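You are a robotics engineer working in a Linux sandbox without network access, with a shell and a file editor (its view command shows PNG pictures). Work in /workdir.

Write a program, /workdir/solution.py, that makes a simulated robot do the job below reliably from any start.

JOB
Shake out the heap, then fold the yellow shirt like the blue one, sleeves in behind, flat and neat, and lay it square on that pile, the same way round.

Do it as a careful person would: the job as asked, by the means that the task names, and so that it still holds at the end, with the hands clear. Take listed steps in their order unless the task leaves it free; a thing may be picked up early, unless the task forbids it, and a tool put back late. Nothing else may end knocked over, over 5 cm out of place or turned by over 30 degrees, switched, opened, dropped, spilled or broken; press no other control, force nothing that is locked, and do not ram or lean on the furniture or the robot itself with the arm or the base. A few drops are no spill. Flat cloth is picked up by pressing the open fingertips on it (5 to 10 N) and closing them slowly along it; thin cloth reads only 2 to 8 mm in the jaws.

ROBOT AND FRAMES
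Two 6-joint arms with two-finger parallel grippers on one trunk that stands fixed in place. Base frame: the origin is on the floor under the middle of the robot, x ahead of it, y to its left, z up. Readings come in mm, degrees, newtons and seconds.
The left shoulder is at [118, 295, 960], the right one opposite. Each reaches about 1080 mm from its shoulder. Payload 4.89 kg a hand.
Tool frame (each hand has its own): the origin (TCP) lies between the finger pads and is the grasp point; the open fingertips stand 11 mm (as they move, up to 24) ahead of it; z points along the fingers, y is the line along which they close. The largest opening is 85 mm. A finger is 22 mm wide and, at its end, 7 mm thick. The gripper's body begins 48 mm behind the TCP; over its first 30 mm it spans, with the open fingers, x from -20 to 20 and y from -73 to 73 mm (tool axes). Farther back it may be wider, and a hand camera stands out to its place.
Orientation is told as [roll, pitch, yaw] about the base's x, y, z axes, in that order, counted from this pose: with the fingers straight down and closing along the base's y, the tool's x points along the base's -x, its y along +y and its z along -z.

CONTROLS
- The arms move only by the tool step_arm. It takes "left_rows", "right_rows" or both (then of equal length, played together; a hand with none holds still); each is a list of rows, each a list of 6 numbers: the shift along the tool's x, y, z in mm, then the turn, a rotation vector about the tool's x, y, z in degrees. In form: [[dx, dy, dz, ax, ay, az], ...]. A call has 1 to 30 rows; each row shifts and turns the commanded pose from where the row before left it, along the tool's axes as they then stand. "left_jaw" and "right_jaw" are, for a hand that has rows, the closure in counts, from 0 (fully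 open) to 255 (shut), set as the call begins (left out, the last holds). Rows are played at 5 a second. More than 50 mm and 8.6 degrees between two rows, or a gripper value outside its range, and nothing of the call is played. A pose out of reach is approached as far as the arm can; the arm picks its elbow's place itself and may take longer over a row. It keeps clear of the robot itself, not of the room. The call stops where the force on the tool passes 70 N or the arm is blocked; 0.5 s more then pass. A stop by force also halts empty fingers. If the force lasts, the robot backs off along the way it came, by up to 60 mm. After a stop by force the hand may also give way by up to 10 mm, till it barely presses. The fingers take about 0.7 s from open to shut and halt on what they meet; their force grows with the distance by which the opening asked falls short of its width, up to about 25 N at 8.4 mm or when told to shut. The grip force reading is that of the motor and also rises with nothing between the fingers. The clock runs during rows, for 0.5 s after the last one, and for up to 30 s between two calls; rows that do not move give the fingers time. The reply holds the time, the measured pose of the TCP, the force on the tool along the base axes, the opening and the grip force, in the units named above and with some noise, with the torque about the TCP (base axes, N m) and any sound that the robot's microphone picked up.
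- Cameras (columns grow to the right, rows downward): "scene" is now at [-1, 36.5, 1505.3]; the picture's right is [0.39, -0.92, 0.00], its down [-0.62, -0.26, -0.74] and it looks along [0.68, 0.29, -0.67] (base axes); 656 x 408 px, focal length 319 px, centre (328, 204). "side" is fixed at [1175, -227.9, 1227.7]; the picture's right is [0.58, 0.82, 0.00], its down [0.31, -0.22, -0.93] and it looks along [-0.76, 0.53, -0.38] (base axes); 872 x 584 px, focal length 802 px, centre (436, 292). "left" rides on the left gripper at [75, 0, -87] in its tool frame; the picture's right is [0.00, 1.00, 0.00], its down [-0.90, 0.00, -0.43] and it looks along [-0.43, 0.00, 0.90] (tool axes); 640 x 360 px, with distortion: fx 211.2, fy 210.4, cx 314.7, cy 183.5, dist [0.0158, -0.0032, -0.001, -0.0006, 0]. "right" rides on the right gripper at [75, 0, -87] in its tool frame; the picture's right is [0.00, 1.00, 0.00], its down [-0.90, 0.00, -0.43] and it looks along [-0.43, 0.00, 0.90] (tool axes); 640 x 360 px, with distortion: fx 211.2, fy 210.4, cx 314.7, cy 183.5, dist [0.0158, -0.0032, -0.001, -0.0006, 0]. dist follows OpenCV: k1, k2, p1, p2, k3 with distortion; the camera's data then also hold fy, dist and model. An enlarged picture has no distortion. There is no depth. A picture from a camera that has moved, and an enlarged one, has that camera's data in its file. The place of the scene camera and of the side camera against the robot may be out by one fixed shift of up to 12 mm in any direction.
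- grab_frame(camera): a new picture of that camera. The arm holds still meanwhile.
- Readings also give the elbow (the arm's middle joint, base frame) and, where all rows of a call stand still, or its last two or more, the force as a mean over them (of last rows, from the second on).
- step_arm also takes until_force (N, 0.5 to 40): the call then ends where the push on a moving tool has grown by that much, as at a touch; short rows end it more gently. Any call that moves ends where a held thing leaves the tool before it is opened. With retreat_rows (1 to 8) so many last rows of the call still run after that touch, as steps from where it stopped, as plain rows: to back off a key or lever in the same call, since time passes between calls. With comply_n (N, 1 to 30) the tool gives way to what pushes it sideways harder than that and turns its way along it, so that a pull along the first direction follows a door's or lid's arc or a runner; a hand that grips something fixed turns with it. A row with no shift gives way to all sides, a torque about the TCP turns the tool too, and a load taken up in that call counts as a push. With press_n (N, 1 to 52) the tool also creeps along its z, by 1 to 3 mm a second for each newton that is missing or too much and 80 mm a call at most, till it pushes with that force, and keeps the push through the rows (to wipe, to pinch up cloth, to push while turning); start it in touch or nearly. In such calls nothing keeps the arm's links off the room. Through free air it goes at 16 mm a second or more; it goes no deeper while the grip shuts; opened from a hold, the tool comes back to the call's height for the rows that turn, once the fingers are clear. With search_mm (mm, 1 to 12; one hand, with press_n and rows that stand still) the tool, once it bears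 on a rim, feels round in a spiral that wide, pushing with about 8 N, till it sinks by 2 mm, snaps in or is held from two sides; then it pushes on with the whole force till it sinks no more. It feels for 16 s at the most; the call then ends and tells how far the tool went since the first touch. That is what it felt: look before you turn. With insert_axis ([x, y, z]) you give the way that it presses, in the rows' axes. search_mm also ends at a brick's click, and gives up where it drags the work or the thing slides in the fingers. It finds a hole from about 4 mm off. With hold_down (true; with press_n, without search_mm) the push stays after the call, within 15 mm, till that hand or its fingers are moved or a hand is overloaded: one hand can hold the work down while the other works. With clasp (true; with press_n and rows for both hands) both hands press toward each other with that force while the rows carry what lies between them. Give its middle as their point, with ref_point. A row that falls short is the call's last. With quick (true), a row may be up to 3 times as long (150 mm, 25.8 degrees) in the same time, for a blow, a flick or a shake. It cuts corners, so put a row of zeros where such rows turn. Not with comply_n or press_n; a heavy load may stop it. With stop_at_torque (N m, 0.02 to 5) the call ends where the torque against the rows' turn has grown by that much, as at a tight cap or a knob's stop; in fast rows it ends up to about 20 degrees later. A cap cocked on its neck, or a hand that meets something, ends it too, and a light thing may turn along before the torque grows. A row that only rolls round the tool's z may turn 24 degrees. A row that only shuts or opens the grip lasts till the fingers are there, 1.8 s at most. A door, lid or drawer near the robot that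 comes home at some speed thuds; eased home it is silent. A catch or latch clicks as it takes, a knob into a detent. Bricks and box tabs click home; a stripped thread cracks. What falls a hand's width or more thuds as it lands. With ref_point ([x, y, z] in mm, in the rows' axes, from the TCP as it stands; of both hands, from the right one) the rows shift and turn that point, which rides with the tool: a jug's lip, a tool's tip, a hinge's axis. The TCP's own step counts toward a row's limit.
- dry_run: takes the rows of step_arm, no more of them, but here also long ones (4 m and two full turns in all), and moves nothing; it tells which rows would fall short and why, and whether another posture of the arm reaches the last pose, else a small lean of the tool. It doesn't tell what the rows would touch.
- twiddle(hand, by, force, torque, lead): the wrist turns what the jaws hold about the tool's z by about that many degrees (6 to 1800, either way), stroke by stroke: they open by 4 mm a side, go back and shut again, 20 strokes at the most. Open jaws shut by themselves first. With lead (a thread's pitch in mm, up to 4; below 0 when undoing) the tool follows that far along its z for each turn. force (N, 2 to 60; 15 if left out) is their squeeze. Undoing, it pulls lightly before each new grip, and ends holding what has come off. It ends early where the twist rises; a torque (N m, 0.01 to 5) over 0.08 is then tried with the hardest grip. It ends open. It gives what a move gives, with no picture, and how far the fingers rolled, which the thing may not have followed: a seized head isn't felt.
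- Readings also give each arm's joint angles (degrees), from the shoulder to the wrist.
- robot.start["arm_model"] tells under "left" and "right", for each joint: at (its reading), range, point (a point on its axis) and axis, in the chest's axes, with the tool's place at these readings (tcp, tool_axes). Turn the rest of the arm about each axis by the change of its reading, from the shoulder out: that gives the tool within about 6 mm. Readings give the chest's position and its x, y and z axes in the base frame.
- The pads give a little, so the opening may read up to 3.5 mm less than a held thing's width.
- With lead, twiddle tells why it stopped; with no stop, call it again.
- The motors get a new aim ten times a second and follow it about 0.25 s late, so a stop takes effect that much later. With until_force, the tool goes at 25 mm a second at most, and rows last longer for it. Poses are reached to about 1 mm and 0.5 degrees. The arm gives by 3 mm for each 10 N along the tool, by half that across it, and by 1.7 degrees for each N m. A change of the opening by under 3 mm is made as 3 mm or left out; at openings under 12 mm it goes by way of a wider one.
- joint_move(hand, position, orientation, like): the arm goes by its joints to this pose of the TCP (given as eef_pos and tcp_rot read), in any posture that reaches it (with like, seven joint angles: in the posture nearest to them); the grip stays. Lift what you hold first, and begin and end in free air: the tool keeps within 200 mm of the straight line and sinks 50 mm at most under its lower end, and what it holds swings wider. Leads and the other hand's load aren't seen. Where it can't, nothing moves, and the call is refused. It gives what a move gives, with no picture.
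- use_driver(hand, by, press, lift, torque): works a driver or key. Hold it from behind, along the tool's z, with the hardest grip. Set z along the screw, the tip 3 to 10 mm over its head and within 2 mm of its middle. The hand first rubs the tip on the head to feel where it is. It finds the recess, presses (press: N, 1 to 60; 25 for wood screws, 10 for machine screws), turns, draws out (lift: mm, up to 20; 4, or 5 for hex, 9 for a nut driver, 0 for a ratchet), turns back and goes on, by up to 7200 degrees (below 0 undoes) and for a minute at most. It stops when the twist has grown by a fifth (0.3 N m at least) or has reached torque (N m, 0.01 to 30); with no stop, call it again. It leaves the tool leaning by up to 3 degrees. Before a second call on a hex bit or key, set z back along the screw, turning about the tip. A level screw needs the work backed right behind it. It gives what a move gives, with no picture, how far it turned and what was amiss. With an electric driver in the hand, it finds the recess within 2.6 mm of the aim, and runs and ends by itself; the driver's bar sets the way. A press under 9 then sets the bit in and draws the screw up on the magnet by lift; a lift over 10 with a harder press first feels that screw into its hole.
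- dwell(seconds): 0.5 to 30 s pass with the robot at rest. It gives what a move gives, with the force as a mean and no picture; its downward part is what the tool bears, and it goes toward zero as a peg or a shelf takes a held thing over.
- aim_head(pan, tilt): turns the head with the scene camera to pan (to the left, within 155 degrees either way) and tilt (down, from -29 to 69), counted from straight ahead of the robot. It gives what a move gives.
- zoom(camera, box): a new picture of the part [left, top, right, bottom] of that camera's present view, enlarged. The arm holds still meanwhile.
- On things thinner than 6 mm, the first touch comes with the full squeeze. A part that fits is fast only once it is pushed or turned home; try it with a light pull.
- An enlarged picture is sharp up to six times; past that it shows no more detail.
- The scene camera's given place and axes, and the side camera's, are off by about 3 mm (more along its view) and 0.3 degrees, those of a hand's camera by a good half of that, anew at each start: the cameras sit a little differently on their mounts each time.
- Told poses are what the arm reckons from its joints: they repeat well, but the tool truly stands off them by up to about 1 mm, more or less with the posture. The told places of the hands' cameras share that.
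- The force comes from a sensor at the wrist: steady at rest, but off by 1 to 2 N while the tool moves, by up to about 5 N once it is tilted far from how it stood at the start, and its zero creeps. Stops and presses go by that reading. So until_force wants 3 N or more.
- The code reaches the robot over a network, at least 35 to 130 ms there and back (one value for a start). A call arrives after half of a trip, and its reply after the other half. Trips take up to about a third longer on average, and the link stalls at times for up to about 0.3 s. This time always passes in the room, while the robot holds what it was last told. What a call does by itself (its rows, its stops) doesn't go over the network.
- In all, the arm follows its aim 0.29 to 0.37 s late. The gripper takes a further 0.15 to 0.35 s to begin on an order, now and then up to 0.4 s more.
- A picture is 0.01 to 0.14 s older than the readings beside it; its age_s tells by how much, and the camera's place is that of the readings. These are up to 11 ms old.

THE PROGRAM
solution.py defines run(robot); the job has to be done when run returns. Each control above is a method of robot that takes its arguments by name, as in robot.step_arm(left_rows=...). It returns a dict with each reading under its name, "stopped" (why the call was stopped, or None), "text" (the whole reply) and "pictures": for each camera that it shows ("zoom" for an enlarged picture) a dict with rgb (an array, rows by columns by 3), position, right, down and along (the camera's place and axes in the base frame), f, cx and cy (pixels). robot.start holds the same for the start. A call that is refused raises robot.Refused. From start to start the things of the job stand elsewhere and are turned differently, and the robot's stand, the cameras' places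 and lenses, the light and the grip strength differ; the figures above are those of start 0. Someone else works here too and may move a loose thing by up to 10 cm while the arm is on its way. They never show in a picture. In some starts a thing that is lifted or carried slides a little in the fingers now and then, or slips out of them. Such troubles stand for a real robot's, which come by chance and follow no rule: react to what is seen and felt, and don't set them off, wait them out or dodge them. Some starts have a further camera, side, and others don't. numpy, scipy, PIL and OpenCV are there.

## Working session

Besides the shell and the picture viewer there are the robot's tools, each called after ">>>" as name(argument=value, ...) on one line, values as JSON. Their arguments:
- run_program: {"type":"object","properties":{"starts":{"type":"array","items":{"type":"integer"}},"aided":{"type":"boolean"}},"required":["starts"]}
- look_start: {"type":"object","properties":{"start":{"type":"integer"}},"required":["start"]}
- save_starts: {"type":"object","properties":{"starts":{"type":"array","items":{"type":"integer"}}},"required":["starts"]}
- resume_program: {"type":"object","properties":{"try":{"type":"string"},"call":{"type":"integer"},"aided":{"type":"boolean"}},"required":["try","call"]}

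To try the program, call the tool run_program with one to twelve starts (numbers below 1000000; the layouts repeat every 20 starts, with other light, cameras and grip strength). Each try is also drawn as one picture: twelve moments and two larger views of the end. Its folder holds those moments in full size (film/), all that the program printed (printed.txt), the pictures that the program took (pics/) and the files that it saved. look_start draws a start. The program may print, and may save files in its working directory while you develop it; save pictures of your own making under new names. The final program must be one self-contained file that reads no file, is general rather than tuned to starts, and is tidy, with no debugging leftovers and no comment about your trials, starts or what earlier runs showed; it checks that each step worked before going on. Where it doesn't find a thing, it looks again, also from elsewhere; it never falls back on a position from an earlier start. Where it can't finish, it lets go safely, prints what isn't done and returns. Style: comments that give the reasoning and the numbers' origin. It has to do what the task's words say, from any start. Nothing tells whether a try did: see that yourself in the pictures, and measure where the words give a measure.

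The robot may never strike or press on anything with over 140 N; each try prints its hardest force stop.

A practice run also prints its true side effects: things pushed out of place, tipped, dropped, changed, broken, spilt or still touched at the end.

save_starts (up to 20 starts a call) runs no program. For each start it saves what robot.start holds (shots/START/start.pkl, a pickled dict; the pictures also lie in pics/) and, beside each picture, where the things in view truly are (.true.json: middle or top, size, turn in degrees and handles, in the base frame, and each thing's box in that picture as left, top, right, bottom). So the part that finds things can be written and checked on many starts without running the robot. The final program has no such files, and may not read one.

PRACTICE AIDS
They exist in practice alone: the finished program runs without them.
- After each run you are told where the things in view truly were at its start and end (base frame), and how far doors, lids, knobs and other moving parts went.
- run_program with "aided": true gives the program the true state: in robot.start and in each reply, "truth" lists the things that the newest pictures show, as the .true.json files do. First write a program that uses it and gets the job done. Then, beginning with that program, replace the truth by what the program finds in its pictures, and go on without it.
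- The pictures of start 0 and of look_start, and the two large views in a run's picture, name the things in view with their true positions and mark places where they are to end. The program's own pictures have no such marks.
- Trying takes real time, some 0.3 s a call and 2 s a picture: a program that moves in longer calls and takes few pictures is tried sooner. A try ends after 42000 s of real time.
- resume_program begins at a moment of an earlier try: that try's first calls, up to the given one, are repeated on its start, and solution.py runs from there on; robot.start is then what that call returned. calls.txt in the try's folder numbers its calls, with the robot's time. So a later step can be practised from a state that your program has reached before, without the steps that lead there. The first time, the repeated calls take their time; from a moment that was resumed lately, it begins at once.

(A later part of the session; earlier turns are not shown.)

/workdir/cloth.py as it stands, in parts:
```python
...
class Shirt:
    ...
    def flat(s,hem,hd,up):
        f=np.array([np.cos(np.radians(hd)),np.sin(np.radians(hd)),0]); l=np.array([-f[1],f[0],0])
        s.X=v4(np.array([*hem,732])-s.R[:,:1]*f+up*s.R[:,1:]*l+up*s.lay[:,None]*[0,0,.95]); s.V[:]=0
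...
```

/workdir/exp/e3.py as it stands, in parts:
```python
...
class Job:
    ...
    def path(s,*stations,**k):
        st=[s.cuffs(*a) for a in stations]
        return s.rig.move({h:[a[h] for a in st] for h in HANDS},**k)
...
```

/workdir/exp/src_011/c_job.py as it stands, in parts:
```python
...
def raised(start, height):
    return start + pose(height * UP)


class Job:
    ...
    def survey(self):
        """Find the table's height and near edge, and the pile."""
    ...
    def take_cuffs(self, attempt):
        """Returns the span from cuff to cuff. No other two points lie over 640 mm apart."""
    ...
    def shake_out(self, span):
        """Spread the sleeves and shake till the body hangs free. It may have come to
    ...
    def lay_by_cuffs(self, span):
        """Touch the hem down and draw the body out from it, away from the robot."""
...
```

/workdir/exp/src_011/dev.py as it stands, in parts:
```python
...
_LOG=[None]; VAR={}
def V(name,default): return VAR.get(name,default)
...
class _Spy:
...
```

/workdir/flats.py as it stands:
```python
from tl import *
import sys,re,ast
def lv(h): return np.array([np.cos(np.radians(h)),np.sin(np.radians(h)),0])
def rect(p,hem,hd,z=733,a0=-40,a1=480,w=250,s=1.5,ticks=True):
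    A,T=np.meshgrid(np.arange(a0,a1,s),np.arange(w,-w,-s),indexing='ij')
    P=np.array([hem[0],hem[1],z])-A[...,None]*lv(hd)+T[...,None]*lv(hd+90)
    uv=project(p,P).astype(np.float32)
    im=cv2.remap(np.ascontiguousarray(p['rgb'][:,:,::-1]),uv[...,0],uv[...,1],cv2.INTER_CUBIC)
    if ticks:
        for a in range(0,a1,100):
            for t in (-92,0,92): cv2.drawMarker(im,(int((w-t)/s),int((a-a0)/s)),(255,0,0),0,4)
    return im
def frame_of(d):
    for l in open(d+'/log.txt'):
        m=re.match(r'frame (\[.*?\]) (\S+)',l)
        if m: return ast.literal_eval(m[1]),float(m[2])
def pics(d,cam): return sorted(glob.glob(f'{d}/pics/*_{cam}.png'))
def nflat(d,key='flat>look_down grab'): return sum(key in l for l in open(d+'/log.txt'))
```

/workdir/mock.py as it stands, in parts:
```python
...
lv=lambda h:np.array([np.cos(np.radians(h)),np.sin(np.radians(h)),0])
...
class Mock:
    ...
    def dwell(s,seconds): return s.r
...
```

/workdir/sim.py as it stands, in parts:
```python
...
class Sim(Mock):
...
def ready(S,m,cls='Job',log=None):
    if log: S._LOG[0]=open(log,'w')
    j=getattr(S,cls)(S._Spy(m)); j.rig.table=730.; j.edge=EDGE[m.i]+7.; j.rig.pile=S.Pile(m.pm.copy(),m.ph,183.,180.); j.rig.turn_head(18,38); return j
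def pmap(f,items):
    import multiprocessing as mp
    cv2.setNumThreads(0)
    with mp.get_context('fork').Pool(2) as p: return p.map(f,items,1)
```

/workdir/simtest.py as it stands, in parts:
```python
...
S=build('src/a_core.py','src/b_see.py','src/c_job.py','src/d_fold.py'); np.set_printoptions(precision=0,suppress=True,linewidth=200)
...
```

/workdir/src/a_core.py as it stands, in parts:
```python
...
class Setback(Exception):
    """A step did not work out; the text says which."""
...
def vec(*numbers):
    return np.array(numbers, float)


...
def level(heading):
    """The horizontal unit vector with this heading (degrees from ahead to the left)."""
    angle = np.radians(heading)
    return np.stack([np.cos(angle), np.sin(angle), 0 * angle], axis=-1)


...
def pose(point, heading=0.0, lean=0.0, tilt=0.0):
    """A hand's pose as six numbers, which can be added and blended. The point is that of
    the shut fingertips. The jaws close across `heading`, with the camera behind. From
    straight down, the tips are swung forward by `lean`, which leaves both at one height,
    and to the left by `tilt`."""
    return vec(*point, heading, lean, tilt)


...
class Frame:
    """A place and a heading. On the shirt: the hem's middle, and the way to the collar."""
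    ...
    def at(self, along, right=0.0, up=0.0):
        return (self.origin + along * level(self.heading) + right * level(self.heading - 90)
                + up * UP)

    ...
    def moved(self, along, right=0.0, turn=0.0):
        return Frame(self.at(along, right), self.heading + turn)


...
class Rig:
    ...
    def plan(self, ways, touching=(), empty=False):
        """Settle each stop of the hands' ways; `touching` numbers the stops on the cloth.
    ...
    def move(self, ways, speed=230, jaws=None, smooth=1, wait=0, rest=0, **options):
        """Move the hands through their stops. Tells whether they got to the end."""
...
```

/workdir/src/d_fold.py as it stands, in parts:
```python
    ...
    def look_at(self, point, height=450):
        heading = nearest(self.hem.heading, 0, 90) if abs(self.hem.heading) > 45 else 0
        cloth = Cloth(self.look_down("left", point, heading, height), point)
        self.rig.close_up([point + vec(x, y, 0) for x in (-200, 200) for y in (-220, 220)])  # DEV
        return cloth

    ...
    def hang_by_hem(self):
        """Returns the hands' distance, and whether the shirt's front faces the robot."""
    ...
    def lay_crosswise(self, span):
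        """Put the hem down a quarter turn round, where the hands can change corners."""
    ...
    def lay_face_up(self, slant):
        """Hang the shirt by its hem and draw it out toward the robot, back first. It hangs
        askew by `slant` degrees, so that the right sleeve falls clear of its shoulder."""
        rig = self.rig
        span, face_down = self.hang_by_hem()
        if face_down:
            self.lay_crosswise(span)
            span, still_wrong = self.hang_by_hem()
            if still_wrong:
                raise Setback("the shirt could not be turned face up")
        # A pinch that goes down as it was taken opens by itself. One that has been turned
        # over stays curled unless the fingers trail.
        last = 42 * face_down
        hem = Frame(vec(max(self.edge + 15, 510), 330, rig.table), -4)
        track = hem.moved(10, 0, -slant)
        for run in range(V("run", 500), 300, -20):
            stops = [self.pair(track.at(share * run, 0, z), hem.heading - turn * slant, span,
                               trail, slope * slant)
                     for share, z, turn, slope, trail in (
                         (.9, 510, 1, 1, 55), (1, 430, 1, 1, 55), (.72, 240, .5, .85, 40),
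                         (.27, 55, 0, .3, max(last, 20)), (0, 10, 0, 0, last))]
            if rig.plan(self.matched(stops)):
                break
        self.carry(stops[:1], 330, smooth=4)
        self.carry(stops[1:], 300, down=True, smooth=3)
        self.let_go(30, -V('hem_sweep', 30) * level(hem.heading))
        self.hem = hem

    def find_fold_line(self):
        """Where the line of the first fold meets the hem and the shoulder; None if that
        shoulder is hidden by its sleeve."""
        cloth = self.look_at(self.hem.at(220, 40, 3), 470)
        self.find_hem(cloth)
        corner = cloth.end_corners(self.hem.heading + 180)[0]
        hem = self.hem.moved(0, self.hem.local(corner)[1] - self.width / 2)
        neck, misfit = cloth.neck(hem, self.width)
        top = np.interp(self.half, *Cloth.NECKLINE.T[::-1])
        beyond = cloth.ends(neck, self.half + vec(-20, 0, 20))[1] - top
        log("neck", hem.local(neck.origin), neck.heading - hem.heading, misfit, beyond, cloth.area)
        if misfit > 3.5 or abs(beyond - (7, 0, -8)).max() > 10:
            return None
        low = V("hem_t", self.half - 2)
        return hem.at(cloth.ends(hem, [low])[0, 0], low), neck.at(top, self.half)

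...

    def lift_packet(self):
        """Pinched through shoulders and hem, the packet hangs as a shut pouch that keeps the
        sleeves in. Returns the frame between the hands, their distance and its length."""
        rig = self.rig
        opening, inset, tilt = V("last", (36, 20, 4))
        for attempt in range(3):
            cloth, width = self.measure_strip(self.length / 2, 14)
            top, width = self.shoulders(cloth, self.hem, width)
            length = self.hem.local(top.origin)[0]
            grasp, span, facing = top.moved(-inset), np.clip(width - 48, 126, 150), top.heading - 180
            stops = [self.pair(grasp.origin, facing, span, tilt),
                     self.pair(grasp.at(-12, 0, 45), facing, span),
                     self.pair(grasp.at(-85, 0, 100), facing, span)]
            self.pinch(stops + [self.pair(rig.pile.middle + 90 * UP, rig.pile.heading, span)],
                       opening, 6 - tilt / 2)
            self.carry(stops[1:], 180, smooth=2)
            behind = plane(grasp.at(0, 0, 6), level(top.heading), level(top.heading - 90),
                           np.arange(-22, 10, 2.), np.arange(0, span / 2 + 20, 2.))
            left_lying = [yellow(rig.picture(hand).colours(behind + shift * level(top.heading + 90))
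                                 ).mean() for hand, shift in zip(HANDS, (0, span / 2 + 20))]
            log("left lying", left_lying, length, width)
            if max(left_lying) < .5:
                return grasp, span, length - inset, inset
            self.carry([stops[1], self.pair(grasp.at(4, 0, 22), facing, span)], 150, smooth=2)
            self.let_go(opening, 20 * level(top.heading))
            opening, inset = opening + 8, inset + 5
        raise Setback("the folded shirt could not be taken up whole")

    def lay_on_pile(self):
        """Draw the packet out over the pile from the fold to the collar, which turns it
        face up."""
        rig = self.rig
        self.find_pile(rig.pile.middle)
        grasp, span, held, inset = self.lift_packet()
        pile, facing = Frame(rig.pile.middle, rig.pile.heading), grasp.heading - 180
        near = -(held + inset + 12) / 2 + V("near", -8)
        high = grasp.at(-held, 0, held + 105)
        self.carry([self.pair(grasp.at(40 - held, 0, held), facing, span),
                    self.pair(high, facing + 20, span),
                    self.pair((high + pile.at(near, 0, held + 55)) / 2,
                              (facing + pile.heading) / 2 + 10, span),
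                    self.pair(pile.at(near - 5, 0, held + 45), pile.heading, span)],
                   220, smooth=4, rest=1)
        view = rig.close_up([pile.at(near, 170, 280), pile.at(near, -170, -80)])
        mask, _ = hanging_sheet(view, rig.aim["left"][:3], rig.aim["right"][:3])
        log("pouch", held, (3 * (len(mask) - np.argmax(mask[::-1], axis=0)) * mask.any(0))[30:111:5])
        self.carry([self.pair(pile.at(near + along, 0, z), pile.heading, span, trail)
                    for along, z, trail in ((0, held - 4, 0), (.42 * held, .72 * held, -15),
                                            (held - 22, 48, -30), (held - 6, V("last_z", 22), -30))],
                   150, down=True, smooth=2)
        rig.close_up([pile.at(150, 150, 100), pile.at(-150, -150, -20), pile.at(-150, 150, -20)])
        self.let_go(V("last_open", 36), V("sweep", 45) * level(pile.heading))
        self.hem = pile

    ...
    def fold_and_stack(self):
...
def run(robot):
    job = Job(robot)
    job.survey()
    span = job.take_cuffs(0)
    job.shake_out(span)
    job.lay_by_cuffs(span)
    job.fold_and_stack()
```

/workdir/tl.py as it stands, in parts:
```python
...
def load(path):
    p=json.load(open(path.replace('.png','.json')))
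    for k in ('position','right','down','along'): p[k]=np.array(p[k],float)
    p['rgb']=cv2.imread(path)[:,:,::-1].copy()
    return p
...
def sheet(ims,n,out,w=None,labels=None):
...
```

```bash
cd /workdir && cat reach.py; cat simfin.py; cat simtest.py; cat st.py
```

```text
"""whole program, kinematics only; cloth states replayed from a recorded own-sim run. reach.py rec | reach.py [k=v,..] [layouts]"""
from simtest import *
import mock,re
def caller():
    f=sys._getframe(); o=[]
    while f: o.append(f.f_code.co_name); f=f.f_back
    return next(n for n in o if n in('hang_by_hem','find_fold_line','fold_second_side','fold_in_half','lay_on_pile','drape_on_pile')).replace('drape','lay')
def frame(f): return np.array([lv(f.heading),lv(f.heading+90),(0,0,1)])
def rec():
    m=Sim(5,c=13,mut=.35); j=ready(S,m); hem=S.vec(635,317,730); m.c.flat(hem[:2],183,1); m.dwell(.2); j.hem=S.Frame(hem,0); D={}; look=j.look_at; cu=j.rig.close_up
    def spy(p,*a): D[caller()]=(m.c.X[:,:3]-j.hem.origin)@frame(j.hem).T; return look(p,*a)
    def spy2(p): D.setdefault('hang',m.c.X[:,:3].copy()); return cu(p)
    j.look_at=spy; j.rig.close_up=spy2; j.fold_and_stack(); D['end']=(m.c.X[:,:3]-j.hem.origin)@frame(j.hem).T; pickle.dump(D,open('/tmp/replay.pkl','wb'))
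class Replay(Sim):
    def step_arm(s,**k): r=Mock.step_arm(s,**k); s.q=dict(s.p); s.w={h:r[h+'_gripper_width'] for h in H}; return r
    def render(s,*a): return Sim.render(s,*a) if s.late else Mock.render(s,*a)
def go(i):
    D=pickle.load(open('/tmp/replay.pkl','rb')); S.VAR.update(VAR); m=Replay(i,c=13); m.late=False; S._LOG[0]=open(f'/tmp/mock{i}.txt','w'); j=S.Job(S._Spy(m)); look=j.look_at; cu=j.rig.close_up; n=[S.V('up',1)<0]; rs=np.random.RandomState(i+S.V('seed',0)); t=time.process_time()
    def put(k): f=j.hem.moved(*rs.uniform(-1,1,3)*(12,12,4)*S.V('noise',1)); m.c.X[:,:3]=D[k]@frame(f)+f.origin
    def spy(p,*a): m.late=True; put(caller()); return look(p,*a)
    def spy2(p):
        if m.late:
            m.c.X[:,:3]=D['hang']
            if n[0]: n[0]=False; m.c.X[:,:2]=(1400,440)-m.c.X[:,:2]
        return cu(p)
    ins=j.inspect; j.look_at=spy; j.rig.close_up=spy2; j.inspect=lambda:(put('end'),ins())[1]; j.tauten=lambda a,b,span,c:span+11
    try: j.survey(); span=j.take_cuffs(0); j.shake_out(span); j.lay_by_cuffs(span); j.fold_and_stack(); print(i,'ok',m.r['clock'],'cpu',round(time.process_time()-t-m.cpu,1),flush=True)
    except Exception as e:
        print(i,repr(e),[f.name+':%d'%f.lineno for f in traceback.extract_tb(e.__traceback__)][2:],*[re.sub(r'\.\d+','',l)[:200] for l in open(f'/tmp/mock{i}.txt').read().split('\n') if l.startswith('WHY')][-1:],flush=True)
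if __name__=='__main__':
    if sys.argv[1:]==['rec']: rec()
    else: VAR=eval('dict(%s)'%','.join(a for a in sys.argv[1:] if '=' in a)); pmap(go,[int(a) for a in sys.argv[1:] if '=' not in a] or range(20))
"""own sim from the state after the first side (cached): simfin.py layout[:k=v] ..."""
from simtest import *
import os
class Done(Exception): pass
def one(arg):
    i,*o=arg.split(':'); i=int(i); S.VAR.clear(); S.VAR.update(eval('dict(%s)'%','.join(o))); c=S.V('c',16); m=Sim(i,c=c,mut=.35); lg=f'/tmp/fin{sys.argv.index(arg)}.txt'; j=ready(S,m,log=lg); ims=[]; f=f'/tmp/side_{i}_{c}.pkl'
    def shot(*a): im=m.c.top(*a,pile=m.pile); cv2.putText(im,f'{arg} {m.c.X[:,2].max()-730:.0f}',(2,12),0,.4,(255,255,255)); ims.append(im)
    try:
        if not os.path.exists(f):
            hem=S.vec(max(EDGE[i]+37,520)+115,max(m.pm[1]+410,280),730); m.c.flat(hem[:2],183,1); m.dwell(.2); j.hem=S.Frame(hem,0); j.finish=lambda:0; j.fold_and_stack(); del j.finish; j.go({})
            pickle.dump((m.c.X,j.hem.origin,j.length,j.half),open(f,'wb'))
        else: m.c.flat((1500,1500),0,1); m.asleep=True; j.go({}); m.c.X[:],o,j.length,j.half=pickle.load(open(f,'rb')); j.hem=S.Frame(o,90)
        look=j.look_at
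        def spy(p,*a): o=look(p,*a); k=2 if not ims else 1.5; shot(p,0,(250*k,270*k),k); return o
        j.look_at=spy; j.finish(); r='ok'
    except Exception as e: S.log(traceback.format_exc()); r=repr(e)
    print(arg,r,*[l[:70] for l in open(lg).read().split('\n') if l.startswith(('final','top','left ly','out'))],sep=' | ',flush=True)
    shot(m.pm,m.ph,(250,270),1) if r=='ok' else shot((700,250),0,(750,810),3)
    return (ims+[ims[0]*0]*6)[:6]
if __name__=='__main__': sheet(sum(pmap(one,sys.argv[1:]),[]),6,'/workdir/v/a.png')
"""own sim, from S1 on, with the real program: simtest.py layout[:key=value...] (keys c, up, and V keys) ..."""
from sim import *
import traceback
S=build('src/a_core.py','src/b_see.py','src/c_job.py','src/d_fold.py'); np.set_printoptions(precision=0,suppress=True,linewidth=200)
_c,_p=S.Rig.clear,S.Rig.plan
def clear(r,tr):
    ok=_c(r,tr)
    if not ok:
        n=len(next(iter(tr.values()))); T={h:tr.get(h,np.tile(r.aim[h],(n,1))) for h in H}; A={h:S.Postures(h,T[h]) for h in H}
        g=S.Postures.gaps(A['left'].balls,A['right'].balls).diagonal(); k=g.argmin()
        if g[k]<=-4: S.log('WHY gap',g[k],T['left'][k],T['right'][k])
        for h in tr:
            if not A[h].reachable.all(): k=np.argmin(A[h].reachable); S.log('WHY reach',h,k,n,T[h][k],A[h].stretch[k])
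            hr=r.headroom(A[h].balls)
            if hr.min()<=0: S.log('WHY room',h,T[h][hr.argmin()],hr.min())
    return ok
def plan(r,ways,touching=(),empty=False,**kw):
    o=_p(r,ways,touching,empty,**kw)
    if o is None and empty:
        import itertools
        S.log('WHY turns',[(t,[k for k,w in enumerate(zip(*ways.values())) if not np.isfinite(r.settle({h:S.half_turned(x) if u else x for h,x,u in zip(ways,w,t)},k in touching)[1])]) for t in itertools.product((0,1),repeat=len(ways))],[w[0] for w in ways.values()])
    elif o is None:
        for k,w in enumerate(zip(*ways.values())):
            if not np.isfinite(r.settle(dict(zip(ways,w)),k in touching)[1]): S.log('WHY stop',k,w,[r.settle({h:x},k in touching)[1] for h,x in zip(ways,w)])
    return o
S.Rig.clear,S.Rig.plan=clear,plan
def one(arg):
    i,*o=arg.split(':'); i=int(i); S.VAR.clear(); S.VAR.update(eval('dict(%s)'%','.join(o))); c,up=S.V('c',13),S.V('up',1); m=Sim(i,c=c,mut=.35); j=ready(S,m,log=f'/tmp/sim{i}.txt'); ims=[]
    hem=S.vec(max(EDGE[i]+37,520)+115,max(m.pm[1]+410,280),730); m.c.flat(hem[:2],183,up); m.dwell(.2); j.hem=S.Frame(hem,0)
    look=j.look_at
    def spy(p,*a): o=look(p,*a); ims.append(m.c.top(p,0,(500,570),2,pile=m.pile)); return o
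    j.look_at=spy
    try: j.fold_and_stack(); r='ok'
    except Exception as e: S.log(traceback.format_exc()); r=repr(e)
    print(arg,r,m.r['clock'],*[l[:200] for l in open(f'/tmp/sim{i}.txt').read().split('\n') if l.startswith(('WHY','final'))][-2:],sep=' | ',flush=True)
    np.save(f'/tmp/end{i}.npy',m.c.X); ims=ims[1:]+[m.c.top(m.pm,m.ph,(250,285),1,pile=m.pile) if r=='ok' else m.c.top((700,250),0,(750,855),3,pile=m.pile)]
    return (ims+[ims[0]*0]*6)[:6] if len(ims)<6 else ims[-6:]
if __name__=='__main__': sheet(sum(pmap(one,sys.argv[1:]),[]),6,'/workdir/v/a.png')
"""stage pictures of real runs: st.py RUN starts..."""
from flats import *
def shots(d):
    """[(who, file)] for each picture taken"""
    F=sorted(f for f in glob.glob(d+'/pics/*.png')); L=[l for l in open(d+'/log.txt') if re.match(r'#\d+ \S* (grab|zoom)',l)]
    F=F[len(F)-len(L):]; return [(l.split()[1],f) for l,f in zip(L,F)]
def ymask(im): h=cv2.cvtColor(im,cv2.COLOR_BGR2HSV); return (h[...,0]>16)&(h[...,0]<31)&(h[...,1]>120)
def top(f,size=560,px=280,z=735,hd=0,c=None):
    p=load(f)
    if c is None:
        im=ortho(p,z,350,1150,-350,750,5,False); m=cv2.morphologyEx(ymask(im).astype(np.uint8),cv2.MORPH_OPEN,np.ones((3,3))); n,l,st,_=cv2.connectedComponentsWithStats(m)
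        if n<2: return np.zeros((px,px,3),np.uint8)
        x,y,w,h,_=st[1+st[1:,4].argmax()]; c=(1150-5*(y+h/2),750-5*(x+w/2))
    g=np.linspace(size/2,-size/2,px); P=np.array([c[0],c[1],z])+g[:,None,None]*lv(hd)+g[None,:,None]*lv(hd+90); uv=project(p,P).astype(np.float32)
    im=cv2.remap(np.ascontiguousarray(p['rgb'][:,:,::-1]),uv[...,0],uv[...,1],cv2.INTER_CUBIC); m=ymask(im)
    return cv2.convertScaleAbs(im,alpha=225/np.percentile(im[m][:,2],97)) if m.any() else im
def crop(f,px=280):
    im=cv2.imread(f); m=cv2.morphologyEx(ymask(im).astype(np.uint8),cv2.MORPH_OPEN,np.ones((7,7))); n,l,st,_=cv2.connectedComponentsWithStats(m)
    if n<2: return cv2.resize(im,(px,px))
    x,y,w,h,_=st[1+st[1:,4].argmax()]; r=int(max(w,h)*1.15); o=cv2.getRectSubPix(im,(r,r),(x+w/2,y+h/2))
    return cv2.convertScaleAbs(cv2.resize(o,(px,px),interpolation=cv2.INTER_AREA if r>px else cv2.INTER_CUBIC),alpha=225/np.percentile(im[m>0][:,2],97))
def lab(im,t): cv2.putText(im,t,(2,12),0,.42,(255,255,255)); return im
if __name__=='__main__':
    ims=[]
    for k in sys.argv[2:]:
        S=shots(f'runs/{sys.argv[1]}_start{k}')
        for key,size in(('hang_by_hem',640),('find_fold_line',560),('fold_second_side',500),('fold_in_half',420),('on_pile>measure',300),('inspect',320)):
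            f=[f for w,f in S if key in w and 'zoom' not in f]
            ims.append(lab(top(f[0 if 'hem' in key else -1],size,z=785 if key=='inspect' else 735),f'{k} {key} {size}') if f else np.zeros((280,280,3),np.uint8))
    sheet(ims,6,'v/a.png')
```

```bash
cd /workdir && export OMP_NUM_THREADS=1 OPENBLAS_NUM_THREADS=1 && sed -i 's/V("near", -8)/V("near", -28)/' src/d_fold.py && cat > reach.py <<'EOF'
"""whole program, kinematics only; cloth states replayed from a recorded own-sim run. reach.py rec | reach.py [k=v,..] [layouts]"""
from simtest import *
import mock,re
def caller():
    f=sys._getframe(); o=[]
    while f: o.append(f.f_code.co_name); f=f.f_back
    return next((n for n in o if n in('hang_by_hem','find_fold_line','fold_second_side','tuck_in','fold_in_half','lift_packet','inspect')),None),'look_down' in o
def frame(f): return np.array([lv(f.heading),lv(f.heading+90),(0,0,1)])
def rec():
    m=Sim(5,c=16,mut=.35); j=ready(S,m); hem=S.vec(635,317,730); m.c.flat(hem[:2],183,1); m.dwell(.2); j.hem=S.Frame(hem,0); D={}; pic=j.rig.picture; cu=j.rig.close_up
    def spy(c): D[caller()]=(m.c.X[:,:3]-j.hem.origin)@frame(j.hem).T; return pic(c)
    def spy2(p):
        if sys._getframe(1).f_code.co_name=='hang_by_hem': D['hang']=m.c.X[:,:3].copy()
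        return cu(p)
    j.rig.picture=spy; j.rig.close_up=spy2; j.fold_and_stack(); pickle.dump(D,open('/tmp/replay.pkl','wb')); print(list(D))
class Replay(Sim):
    def step_arm(s,**k): r=Mock.step_arm(s,**k); s.q=dict(s.p); s.w={h:r[h+'_gripper_width'] for h in H}; return r
    def render(s,*a): return Sim.render(s,*a) if s.late else Mock.render(s,*a)
def go(i):
    D=pickle.load(open('/tmp/replay.pkl','rb')); S.VAR.update(VAR); m=Replay(i,c=16); m.late=False; S._LOG[0]=open(f'/tmp/mock{i}.txt','w'); j=S.Job(S._Spy(m)); pic=j.rig.picture; cu=j.rig.close_up; n=[S.V('up',1)<0]; rs=np.random.RandomState(i+100*S.V('seed',0)); t=time.process_time()
    def spy(c):
        k=caller()
        if k[0]: m.late=True; f=j.hem.moved(*rs.uniform(-1,1,3)*(12,12,4)*S.V('noise',1)*k[1]); m.c.X[:,:3]=D[k]@frame(f)+f.origin
        return pic(c)
    def spy2(p):
        if sys._getframe(1).f_code.co_name=='hang_by_hem':
            m.c.X[:,:3]=D['hang']
            if n[0]: n[0]=False; m.c.X[:,:2]=(1400,440)-m.c.X[:,:2]
        return cu(p)
    j.rig.picture=spy; j.rig.close_up=spy2; j.tauten=lambda a,b,span,c:span+11
    try: j.survey(); span=j.take_cuffs(0); j.shake_out(span); j.lay_by_cuffs(span); j.fold_and_stack(); print(i,'ok',m.r['clock'],'cpu',round(time.process_time()-t-m.cpu,1),flush=True)
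    except Exception as e:
        print(i,repr(e),[f.name+':%d'%f.lineno for f in traceback.extract_tb(e.__traceback__)][2:],*[re.sub(r'\.\d+','',l)[:200] for l in open(f'/tmp/mock{i}.txt').read().split('\n') if l.startswith('WHY')][-1:],flush=True)
if __name__=='__main__':
    if sys.argv[1:]==['rec']: rec()
    else: VAR=eval('dict(%s)'%','.join(a for a in sys.argv[1:] if '=' in a)); pmap(go,[int(a) for a in sys.argv[1:] if '=' not in a] or range(20))
EOF
time python3 reach.py rec && time timeout 400 python3 reach.py seed=0
```

```text
[('hang_by_hem', True), 'hang', ('find_fold_line', True), ('fold_second_side', True), ('tuck_in', True), ('fold_in_half', False), (None, True), ('lift_packet', True), ('lift_packet', False), ('inspect', True)]
1 Setback('the shoulder did not come to lie clear') []
0 Setback('the shoulder did not come to lie clear') []
2 Setback('the shoulder did not come to lie clear') []
3 Setback('the shoulder did not come to lie clear') []
5 Setback('the shoulder did not come to lie clear') []
4 ok 178.7 cpu 1.1
7 Setback('the shoulder did not come to lie clear') []
6 ok 179.7 cpu 1.2
8 Setback('the shoulder did not come to lie clear') []
9 ok 156.8 cpu 0.9
10 Setback('the shoulder did not come to lie clear') []
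11 ok 178.8 cpu 1.1
12 ok 158.4 cpu 0.9
13 Setback('the shoulder did not come to lie clear') []
14 Setback('the shoulder did not come to lie clear') []
16 Setback('the shoulder did not come to lie clear') []
15 ok 180.4 cpu 1.1
18 Setback('the shoulder did not come to lie clear') []
17 ok 178.8 cpu 1.0
19 Setback('the shoulder did not come to lie clear') []
real	2m10.241s
user	2m8.291s
sys	0m0.208s

real	0m14.190s
user	0m25.365s
sys	0m1.145s
```

```bash
cd /workdir && grep -h "^neck" /tmp/mock{0,1,4,9}.txt; cat > /tmp/q1.py <<'EOF'
import sys; sys.path.insert(0,'/workdir')
from reach import *
D=pickle.load(open('/tmp/replay.pkl','rb')); m=Sim(5,c=16); ims=[]
for k in [('find_fold_line',True),('fold_second_side',True),('tuck_in',True),('lift_packet',True)]:
    m.c.X[:,:3]=D[k]+(600,300,730); ims.append(m.c.top((750,300),0,(560,560),1.5))
sheet(ims,4,'/workdir/v/a.png')
EOF
export OMP_NUM_THREADS=1 OPENBLAS_NUM_THREADS=1; python3 /tmp/q1.py
```

```text
neck [334.44, 28.16] -5.5 0.09 [9.6, 1.7, 64.4] 110084.0
neck [327.85, 33.04] -6.1 0.05 [8.2, -0.1, 65.0] 108920.0
neck [330.13, 41.83] -7.91 0.06 [8.7, 0.1, 63.3] 109752.0
neck [335.98, 25.73] -5.06 0.19 [9.0, -1.0, 61.6] 111508.0
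neck [331.19, 34.9] -6.36 0.05 [8.2, 0.8, 63.2] 110484.0
neck [326.73, 40.56] -7.42 0.13 [9.9, -0.8, -10.0] 109200.0
neck [321.73, 42.46] -7.87 0.22 [10.0, 0.5, -8.9] 107792.0
```

View /workdir/v/a.png

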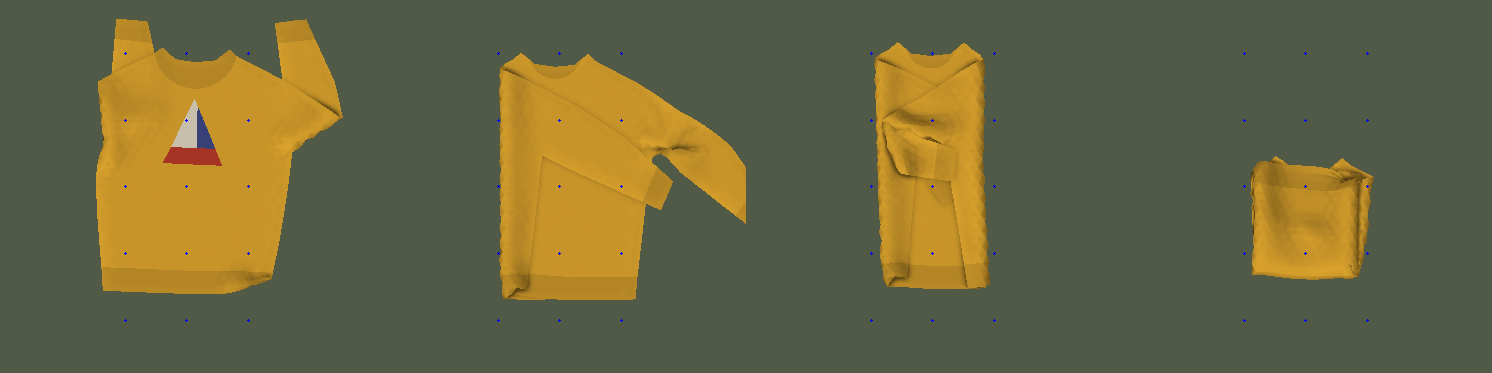

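```bash
cd /workdir && sed -i 's/self.half + vec(-20, 0, 20))\[1\] - top/self.half + vec(-20, 0, 14))[1] - top/; s/abs(beyond - (7, 0, -8))/abs(beyond - (7, 0, -6))/' src/d_fold.py && export OMP_NUM_THREADS=1 OPENBLAS_NUM_THREADS=1 && for s in 0 1 2; do timeout 400 python3 reach.py seed=$s | grep -v " ok "; echo --; done; python3 reach.py seed=3 "last=(44,14,8)" | grep -v " ok "; echo --; python3 reach.py seed=4 up=-1 | grep -v " ok "
```

```text
--
--
--
--
3 Setback('the arms found no clear way') ['lay_face_up:1031', 'lay_crosswise:1018', 'carry:851', 'move:295'] WHY stop 1 [[557, 441, 1160, 340, 0, 15], [760, 367, 1160, 160, 0, -15]] [0, inf]
```

```bash
cd /workdir && python3 - <<'EOF'
s=open('src/d_fold.py').read()
old=s[s.index("        span, face_down = self.hang_by_hem()\n"):s.index("        hem = Frame(vec(max(self.edge + 15, 510)")]
new='''        for turns in range(3):
            span, face_down = self.hang_by_hem()
            if not face_down and turns >= V("cross", 0):
                break
            self.lay_crosswise(span)
        else:
            raise Setback("the shirt could not be turned face up")
        # A pinch that goes down as it was taken opens by itself. One that has been turned
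        # over stays curled unless the fingers trail.
        last = 42 if turns else 0
'''
open('src/d_fold.py','w').write(s.replace(old,new))
EOF
cat > src/vars.py <<'EOF'


_A,_B,_C=dict(last=(36,22,0)),dict(last=(44,14,8),near=-24),dict(last=(46,28,0),near=-32)
VARS={0:dict(_A,slant=14,reach=154,pat=1),6:dict(_A,slant=10,reach=140),13:dict(_A,slant=17,reach=165,hem_t=78),
 3:dict(_B,slant=14,reach=165,pat=1),7:dict(_B,slant=10,reach=154,hem_t=78),15:dict(_B,slant=17,reach=140,short=14),
 4:dict(_C,slant=14,reach=140,pat=1,short=14),10:dict(_C,slant=10,reach=165),17:dict(cross=1,stop=1),
 9:dict(slant=14,hem_t=78,pat=1),18:dict(slant=17,depth=.9),19:dict(slant=6,depth=1.1,reach=145)}
_inspect,_first=Job.inspect,Job.fold_first_side
def _pat(self):
    _inspect(self)
    if V('pat',0):
        rig,p=self.rig,self.hem
        w=rig.plan({'right':[pose(p.at(-60,0,50),p.heading)]},[0],True); self.go({'right':w['right'][0]},{'right':70})
        for a in(0,45):
            q=w['right'][0]+pose(a*level(p.heading)); rig.move({'right':[q,raised(q,-50),raised(q,-50),q]},100,pressing=True)
        _inspect(self)
Job.inspect=_pat
def _stop(self,*a):
    if V('stop',0): raise Setback('planned stop')
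    _first(self,*a)
Job.fold_first_side=_stop
EOF
./mk.sh 10000 src/a_core.py src/b_see.py src/c_job.py src/d_fold.py src/vars.py && python3 -c "import solution" && export OMP_NUM_THREADS=1 OPENBLAS_NUM_THREADS=1 && python3 reach.py seed=5 | grep -vc " ok "; mkdir -p exp/src_012 && cp src/*.py exp/src_012/
```

```text
0
```

>>> run_program(starts=[0,3,4,6,7,9,10,13,15,17,18,19], aided=true)

```text
start 0: the program ran to its end; ended at 192 s after 111 calls; force stops 0; side effects: none; picture: runs/012_start0/film.png
truly, at the start (base frame, mm): yellow shirt middle [749.0, 329.0, 753.0], its own corners (two of the hem, then the upper outer ends) [[662.0, 290.0, 732.0], [659.0, 359.0, 733.0], [748.0, 403.0, 743.0], [812.0, 296.0, 735.0]], the middle of its top edge [771.0, 384.0, 732.0], 20% lying open; folded blue shirt middle [675.0, -61.0, 768.0], turned -80.0 degrees; folded white shirt middle [668.0, -57.0, 743.0], turned -82.0 degrees
truly, at the end (base frame, mm): yellow shirt middle [584.0, -110.0, 771.0], its own corners (two of the hem, then the upper outer ends) [[511.0, -82.0, 730.0], [527.0, -74.0, 757.0], [573.0, -216.0, 747.0], [568.0, -203.0, 752.0]], the middle of its top edge [643.0, -196.0, 732.0], 19% lying open; folded blue shirt middle [675.0, -61.0, 768.0], turned -80.0 degrees; folded white shirt middle [668.0, -57.0, 743.0], turned -82.0 degrees
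truly, parts that move: china cabinet right door turns from 0 (shut) to 100 (open) degrees: 0 at the start, 0 to 0 on the way, 0 at the end
aise Setback("the shirt does not lie as it was put down")
<run_path>.Setback: the shirt does not lie as it was put down

start 3: the program ran to its end; ended at 210 s after 119 calls; force stops 0; side effects: none; picture: runs/012_start3/film.png
truly, at the start (base frame, mm): yellow shirt middle [756.0, 347.0, 754.0], its own corners (two of the hem, then the upper outer ends) [[769.0, 444.0, 735.0], [844.0, 262.0, 733.0], [781.0, 305.0, 738.0], [701.0, 342.0, 733.0]], the middle of its top edge [822.0, 371.0, 731.0], 20% lying open; folded blue shirt middle [700.0, -51.0, 768.0], turned -69.0 degrees; folded white shirt middle [694.0, -46.0, 743.0], turned -72.0 degrees
truly, at the end (base frame, mm): yellow shirt middle [675.0, -45.0, 798.0], its own corners (two of the hem, then the upper outer ends) [[650.0, -1.0, 795.0], [627.0, 18.0, 798.0], [727.0, -33.0, 794.0], [736.0, -13.0, 791.0]], the middle of its top edge [771.0, -37.0, 789.0], 19% lying open; china cabinet right door middle [401.0, -608.0, 1127.0], turned to 0.0 degrees (shut 0.0, open 100.0); folded blue shirt middle [700.0, -51.0, 768.0], turned -69.0 degrees; folded white shirt middle [694.0, -46.0, 743.0], turned -72.0 degrees
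truly, parts that move: china cabinet right door turns from 0 (shut) to 100 (open) degrees: 0 at the start, 0 to 0 on the way, 0 at the end

start 4: the program ran to its end; ended at 226 s after 125 calls; force stops 0; side effects: none; picture: runs/012_start4/film.png
truly, at the start (base frame, mm): yellow shirt middle [756.0, 297.0, 754.0], its own corners (two of the hem, then the upper outer ends) [[769.0, 394.0, 735.0], [844.0, 212.0, 733.0], [781.0, 255.0, 738.0], [701.0, 292.0, 733.0]], the middle of its top edge [822.0, 321.0, 731.0], 20% lying open; folded blue shirt middle [710.0, -138.0, 768.0], turned -83.0 degrees; folded white shirt middle [703.0, -138.0, 743.0], turned -86.0 degrees
truly, at the end (base frame, mm): yellow shirt middle [665.0, -136.0, 798.0], its own corners (two of the hem, then the upper outer ends) [[621.0, -86.0, 800.0], [636.0, -111.0, 797.0], [737.0, -136.0, 788.0], [735.0, -131.0, 786.0]], the middle of its top edge [768.0, -127.0, 785.0], 20% lying open; folded blue shirt middle [710.0, -138.0, 768.0], turned -83.0 degrees; folded white shirt middle [703.0, -138.0, 743.0], turned -86.0 degrees; china cabinet right door middle [401.0, -658.0, 1127.0], turned to 0.0 degrees (shut 0.0, open 100.0)
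truly, parts that move: china cabinet right door turns from 0 (shut) to 100 (open) degrees: 0 at the start, 0 to 0 on the way, 0 at the end

start 6: the program ran to its end; ended at 232 s after 131 calls; force stops 0; side effects: none; picture: runs/012_start6/film.png
truly, at the start (base frame, mm): yellow shirt middle [706.0, 347.0, 754.0], its own corners (two of the hem, then the upper outer ends) [[719.0, 444.0, 735.0], [794.0, 262.0, 733.0], [731.0, 305.0, 738.0], [651.0, 342.0, 733.0]], the middle of its top edge [772.0, 371.0, 731.0], 20% lying open; folded blue shirt middle [758.0, -88.0, 768.0], turned -101.0 degrees; folded white shirt middle [752.0, -91.0, 743.0], turned -104.0 degrees
truly, at the end (base frame, mm): yellow shirt middle [671.0, -100.0, 774.0], its own corners (two of the hem, then the upper outer ends) [[616.0, -12.0, 741.0], [654.0, -33.0, 784.0], [580.0, -152.0, 735.0], [573.0, -135.0, 733.0]], the middle of its top edge [639.0, -192.0, 732.0], 28% lying open; china cabinet right door middle [351.0, -608.0, 1127.0], turned to 0.0 degrees (shut 0.0, open 100.0)
truly, parts that move: china cabinet right door turns from 0 (shut) to 100 (open) degrees: 0 at the start, 0 to 0 on the way, 0 at the end

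start 7: the program ran to its end; ended at 190 s after 108 calls; force stops 0; side effects: none; picture: runs/012_start7/film.png
truly, at the start (base frame, mm): yellow shirt middle [756.0, 297.0, 754.0], its own corners (two of the hem, then the upper outer ends) [[769.0, 394.0, 735.0], [844.0, 212.0, 733.0], [781.0, 255.0, 738.0], [701.0, 292.0, 733.0]], the middle of its top edge [822.0, 321.0, 731.0], 20% lying open; folded blue shirt middle [708.0, -86.0, 768.0], turned -70.0 degrees; folded white shirt middle [702.0, -81.0, 743.0], turned -73.0 degrees
truly, at the end (base frame, mm): yellow shirt middle [660.0, -114.0, 804.0], its own corners (two of the hem, then the upper outer ends) [[591.0, -62.0, 789.0], [592.0, -76.0, 799.0], [717.0, -94.0, 816.0], [715.0, -92.0, 818.0]], the middle of its top edge [722.0, -156.0, 817.0], 19% lying open; folded blue shirt middle [708.0, -86.0, 768.0], turned -70.0 degrees; folded white shirt middle [702.0, -81.0, 743.0], turned -73.0 degrees
truly, parts that move: china cabinet right door turns from 0 (shut) to 100 (open) degrees: 0 at the start, 0 to 0 on the way, 0 at the end
aise Setback("the shirt does not lie as it was put down")
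<run_path>.Setback: the shirt does not lie as it was put down

start 9: the program ran to its end; ended at 191 s after 106 calls; force stops 0; side effects: none; picture: runs/012_start9/film.png
truly, at the start (base frame, mm): yellow shirt middle [751.0, 361.0, 753.0], its own corners (two of the hem, then the upper outer ends) [[838.0, 400.0, 732.0], [841.0, 331.0, 733.0], [752.0, 287.0, 743.0], [688.0, 394.0, 735.0]], the middle of its top edge [729.0, 306.0, 732.0], 20% lying open
truly, at the end (base frame, mm): yellow shirt middle [736.0, -126.0, 772.0], its own corners (two of the hem, then the upper outer ends) [[667.0, -82.0, 761.0], [665.0, -79.0, 740.0], [672.0, -212.0, 744.0], [658.0, -203.0, 761.0]], the middle of its top edge [746.0, -242.0, 733.0], 26% lying open; folded blue shirt middle [813.0, -74.0, 768.0], turned -77.0 degrees; folded white shirt middle [806.0, -68.0, 743.0], turned -80.0 degrees
truly, parts that move: china cabinet right door turns from 0 (shut) to 100 (open) degrees: 0 at the start, 0 to 0 on the way, 0 at the end
aise Setback("the shirt does not lie as it was put down")
<run_path>.Setback: the shirt does not lie as it was put down

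start 10: the program ran to its end; ended at 187 s after 108 calls; force stops 0; side effects: none; picture: runs/012_start10/film.png
truly, at the start (base frame, mm): yellow shirt middle [706.0, 348.0, 754.0], its own corners (two of the hem, then the upper outer ends) [[719.0, 444.0, 735.0], [794.0, 262.0, 733.0], [731.0, 305.0, 738.0], [651.0, 342.0, 733.0]], the middle of its top edge [772.0, 372.0, 731.0], 20% lying open; folded blue shirt middle [670.0, -32.0, 768.0], turned -76.0 degrees; folded white shirt middle [664.0, -25.0, 743.0], turned -78.0 degrees
truly, at the end (base frame, mm): yellow shirt middle [619.0, -39.0, 800.0], its own corners (two of the hem, then the upper outer ends) [[590.0, 18.0, 801.0], [593.0, 18.0, 797.0], [668.0, -40.0, 789.0], [676.0, -14.0, 789.0]], the middle of its top edge [706.0, -27.0, 789.0], 20% lying open; china cabinet right door middle [351.0, -608.0, 1127.0], turned to 0.0 degrees (shut 0.0, open 100.0); folded blue shirt middle [670.0, -32.0, 768.0], turned -76.0 degrees; folded white shirt middle [664.0, -25.0, 743.0], turned -78.0 degrees
truly, parts that move: china cabinet right door turns from 0 (shut) to 100 (open) degrees: 0 at the start, 0 to 0 on the way, 0 at the end

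start 13: the program ran to its end; ended at 180 s after 106 calls; force stops 0; side effects: none; picture: runs/012_start13/film.png
truly, at the start (base frame, mm): yellow shirt middle [699.0, 329.0, 753.0], its own corners (two of the hem, then the upper outer ends) [[612.0, 290.0, 732.0], [609.0, 359.0, 733.0], [698.0, 403.0, 743.0], [762.0, 296.0, 735.0]], the middle of its top edge [721.0, 384.0, 732.0], 20% lying open; folded blue shirt middle [754.0, -59.0, 768.0], turned -94.0 degrees; folded white shirt middle [750.0, -64.0, 743.0], turned -97.0 degrees
truly, at the end (base frame, mm): yellow shirt middle [642.0, -96.0, 765.0], its own corners (two of the hem, then the upper outer ends) [[603.0, -54.0, 773.0], [660.0, -29.0, 775.0], [548.0, -145.0, 741.0], [556.0, -131.0, 737.0]], the middle of its top edge [590.0, -202.0, 732.0], 25% lying open; folded blue shirt middle [754.0, -59.0, 768.0], turned -94.0 degrees; folded white shirt middle [750.0, -64.0, 743.0], turned -97.0 degrees
truly, parts that move: china cabinet right door turns from 0 (shut) to 100 (open) degrees: 0 at the start, 0 to 0 on the way, 0 at the end
aise Setback("the shirt does not lie as it was put down")
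<run_path>.Setback: the shirt does not lie as it was put down

start 15: the program ran to its end; ended at 236 s after 136 calls; force stops 0; side effects: none; picture: runs/012_start15/film.png
truly, at the start (base frame, mm): yellow shirt middle [701.0, 361.0, 753.0], its own corners (two of the hem, then the upper outer ends) [[788.0, 400.0, 732.0], [791.0, 331.0, 733.0], [702.0, 287.0, 743.0], [638.0, 394.0, 735.0]], the middle of its top edge [679.0, 306.0, 732.0], 20% lying open; folded blue shirt middle [737.0, -71.0, 768.0], turned -96.0 degrees; folded white shirt middle [732.0, -75.0, 743.0], turned -99.0 degrees
truly, at the end (base frame, mm): yellow shirt middle [715.0, -42.0, 801.0], its own corners (two of the hem, then the upper outer ends) [[733.0, -43.0, 808.0], [689.0, 9.0, 792.0], [775.0, -71.0, 800.0], [782.0, -66.0, 801.0]], the middle of its top edge [802.0, -69.0, 783.0], 18% lying open; china cabinet right door middle [351.0, -608.0, 1127.0], turned to 0.0 degrees (shut 0.0, open 100.0); folded blue shirt middle [737.0, -71.0, 768.0], turned -96.0 degrees
truly, parts that move: china cabinet right door turns from 0 (shut) to 100 (open) degrees: 0 at the start, 0 to 0 on the way, 0 at the end

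start 17: the program ran to its end; ended at 119 s after 63 calls; force stops 0; side effects: child top is still touched; picture: runs/012_start17/film.png
truly, at the start (base frame, mm): yellow shirt middle [651.0, 311.0, 753.0], its own corners (two of the hem, then the upper outer ends) [[738.0, 350.0, 732.0], [741.0, 281.0, 733.0], [652.0, 237.0, 743.0], [588.0, 344.0, 735.0]], the middle of its top edge [629.0, 256.0, 732.0], 20% lying open; folded blue shirt middle [619.0, -99.0, 768.0], turned -97.0 degrees; folded white shirt middle [614.0, -103.0, 743.0], turned -99.0 degrees
truly, at the end (base frame, mm): yellow shirt middle [704.0, 225.0, 1054.0], its own corners (two of the hem, then the upper outer ends) [[717.0, 135.0, 850.0], [746.0, 327.0, 859.0], [666.0, 374.0, 984.0], [662.0, 103.0, 982.0]], the middle of its top edge [717.0, 228.0, 928.0], 14% lying open
py", line 295, in move
    raise Setback("the arms found no clear way")
<run_path>.Setback: the arms found no clear way

start 18: the program ran to its end; ended at 184 s after 109 calls; force stops 0; side effects: none; picture: runs/012_start18/film.png
truly, at the start (base frame, mm): yellow shirt middle [706.0, 348.0, 754.0], its own corners (two of the hem, then the upper outer ends) [[719.0, 444.0, 735.0], [794.0, 262.0, 733.0], [731.0, 305.0, 738.0], [651.0, 342.0, 733.0]], the middle of its top edge [772.0, 372.0, 731.0], 20% lying open; folded blue shirt middle [760.0, -34.0, 768.0], turned -122.0 degrees; folded white shirt middle [751.0, -37.0, 743.0], turned -125.0 degrees
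truly, at the end (base frame, mm): yellow shirt middle [693.0, 30.0, 769.0], its own corners (two of the hem, then the upper outer ends) [[682.0, 122.0, 740.0], [625.0, 107.0, 750.0], [769.0, -43.0, 788.0], [814.0, -27.0, 783.0]], the middle of its top edge [815.0, -71.0, 792.0], 36% lying open; china cabinet right door middle [351.0, -608.0, 1127.0], turned to 0.0 degrees (shut 0.0, open 100.0)
truly, parts that move: china cabinet right door turns from 0 (shut) to 100 (open) degrees: 0 at the start, 0 to 0 on the way, 0 at the end

start 19: the program ran to its end; ended at 133 s after 66 calls; force stops 0; side effects: child top is still touched; picture: runs/012_start19/film.png
truly, at the start (base frame, mm): yellow shirt middle [694.0, 342.0, 754.0], its own corners (two of the hem, then the upper outer ends) [[681.0, 246.0, 735.0], [606.0, 428.0, 733.0], [670.0, 385.0, 738.0], [749.0, 348.0, 733.0]], the middle of its top edge [628.0, 318.0, 731.0], 20% lying open; folded blue shirt middle [686.0, -91.0, 768.0], turned -92.0 degrees; folded white shirt middle [683.0, -95.0, 743.0], turned -94.0 degrees
truly, at the end (base frame, mm): yellow shirt middle [835.0, 19.0, 1001.0], its own corners (two of the hem, then the upper outer ends) [[783.0, -4.0, 736.0], [889.0, 72.0, 851.0], [888.0, 20.0, 980.0], [771.0, 50.0, 890.0]], the middle of its top edge [833.0, 57.0, 909.0], 12% lying open
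truly, parts that move: china cabinet right door turns from 0 (shut) to 100 (open) degrees: 0 at the start, 0 to 0 on the way, 0 at the end
arry
    raise Setback("the shirt slipped out of the fingers")
<run_path>.Setback: the shirt slipped out of the fingers
```

```bash
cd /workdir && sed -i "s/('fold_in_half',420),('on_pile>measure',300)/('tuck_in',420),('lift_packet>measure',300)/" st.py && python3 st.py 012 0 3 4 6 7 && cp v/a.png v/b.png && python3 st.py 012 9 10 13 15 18
```

```text
(no output)
```

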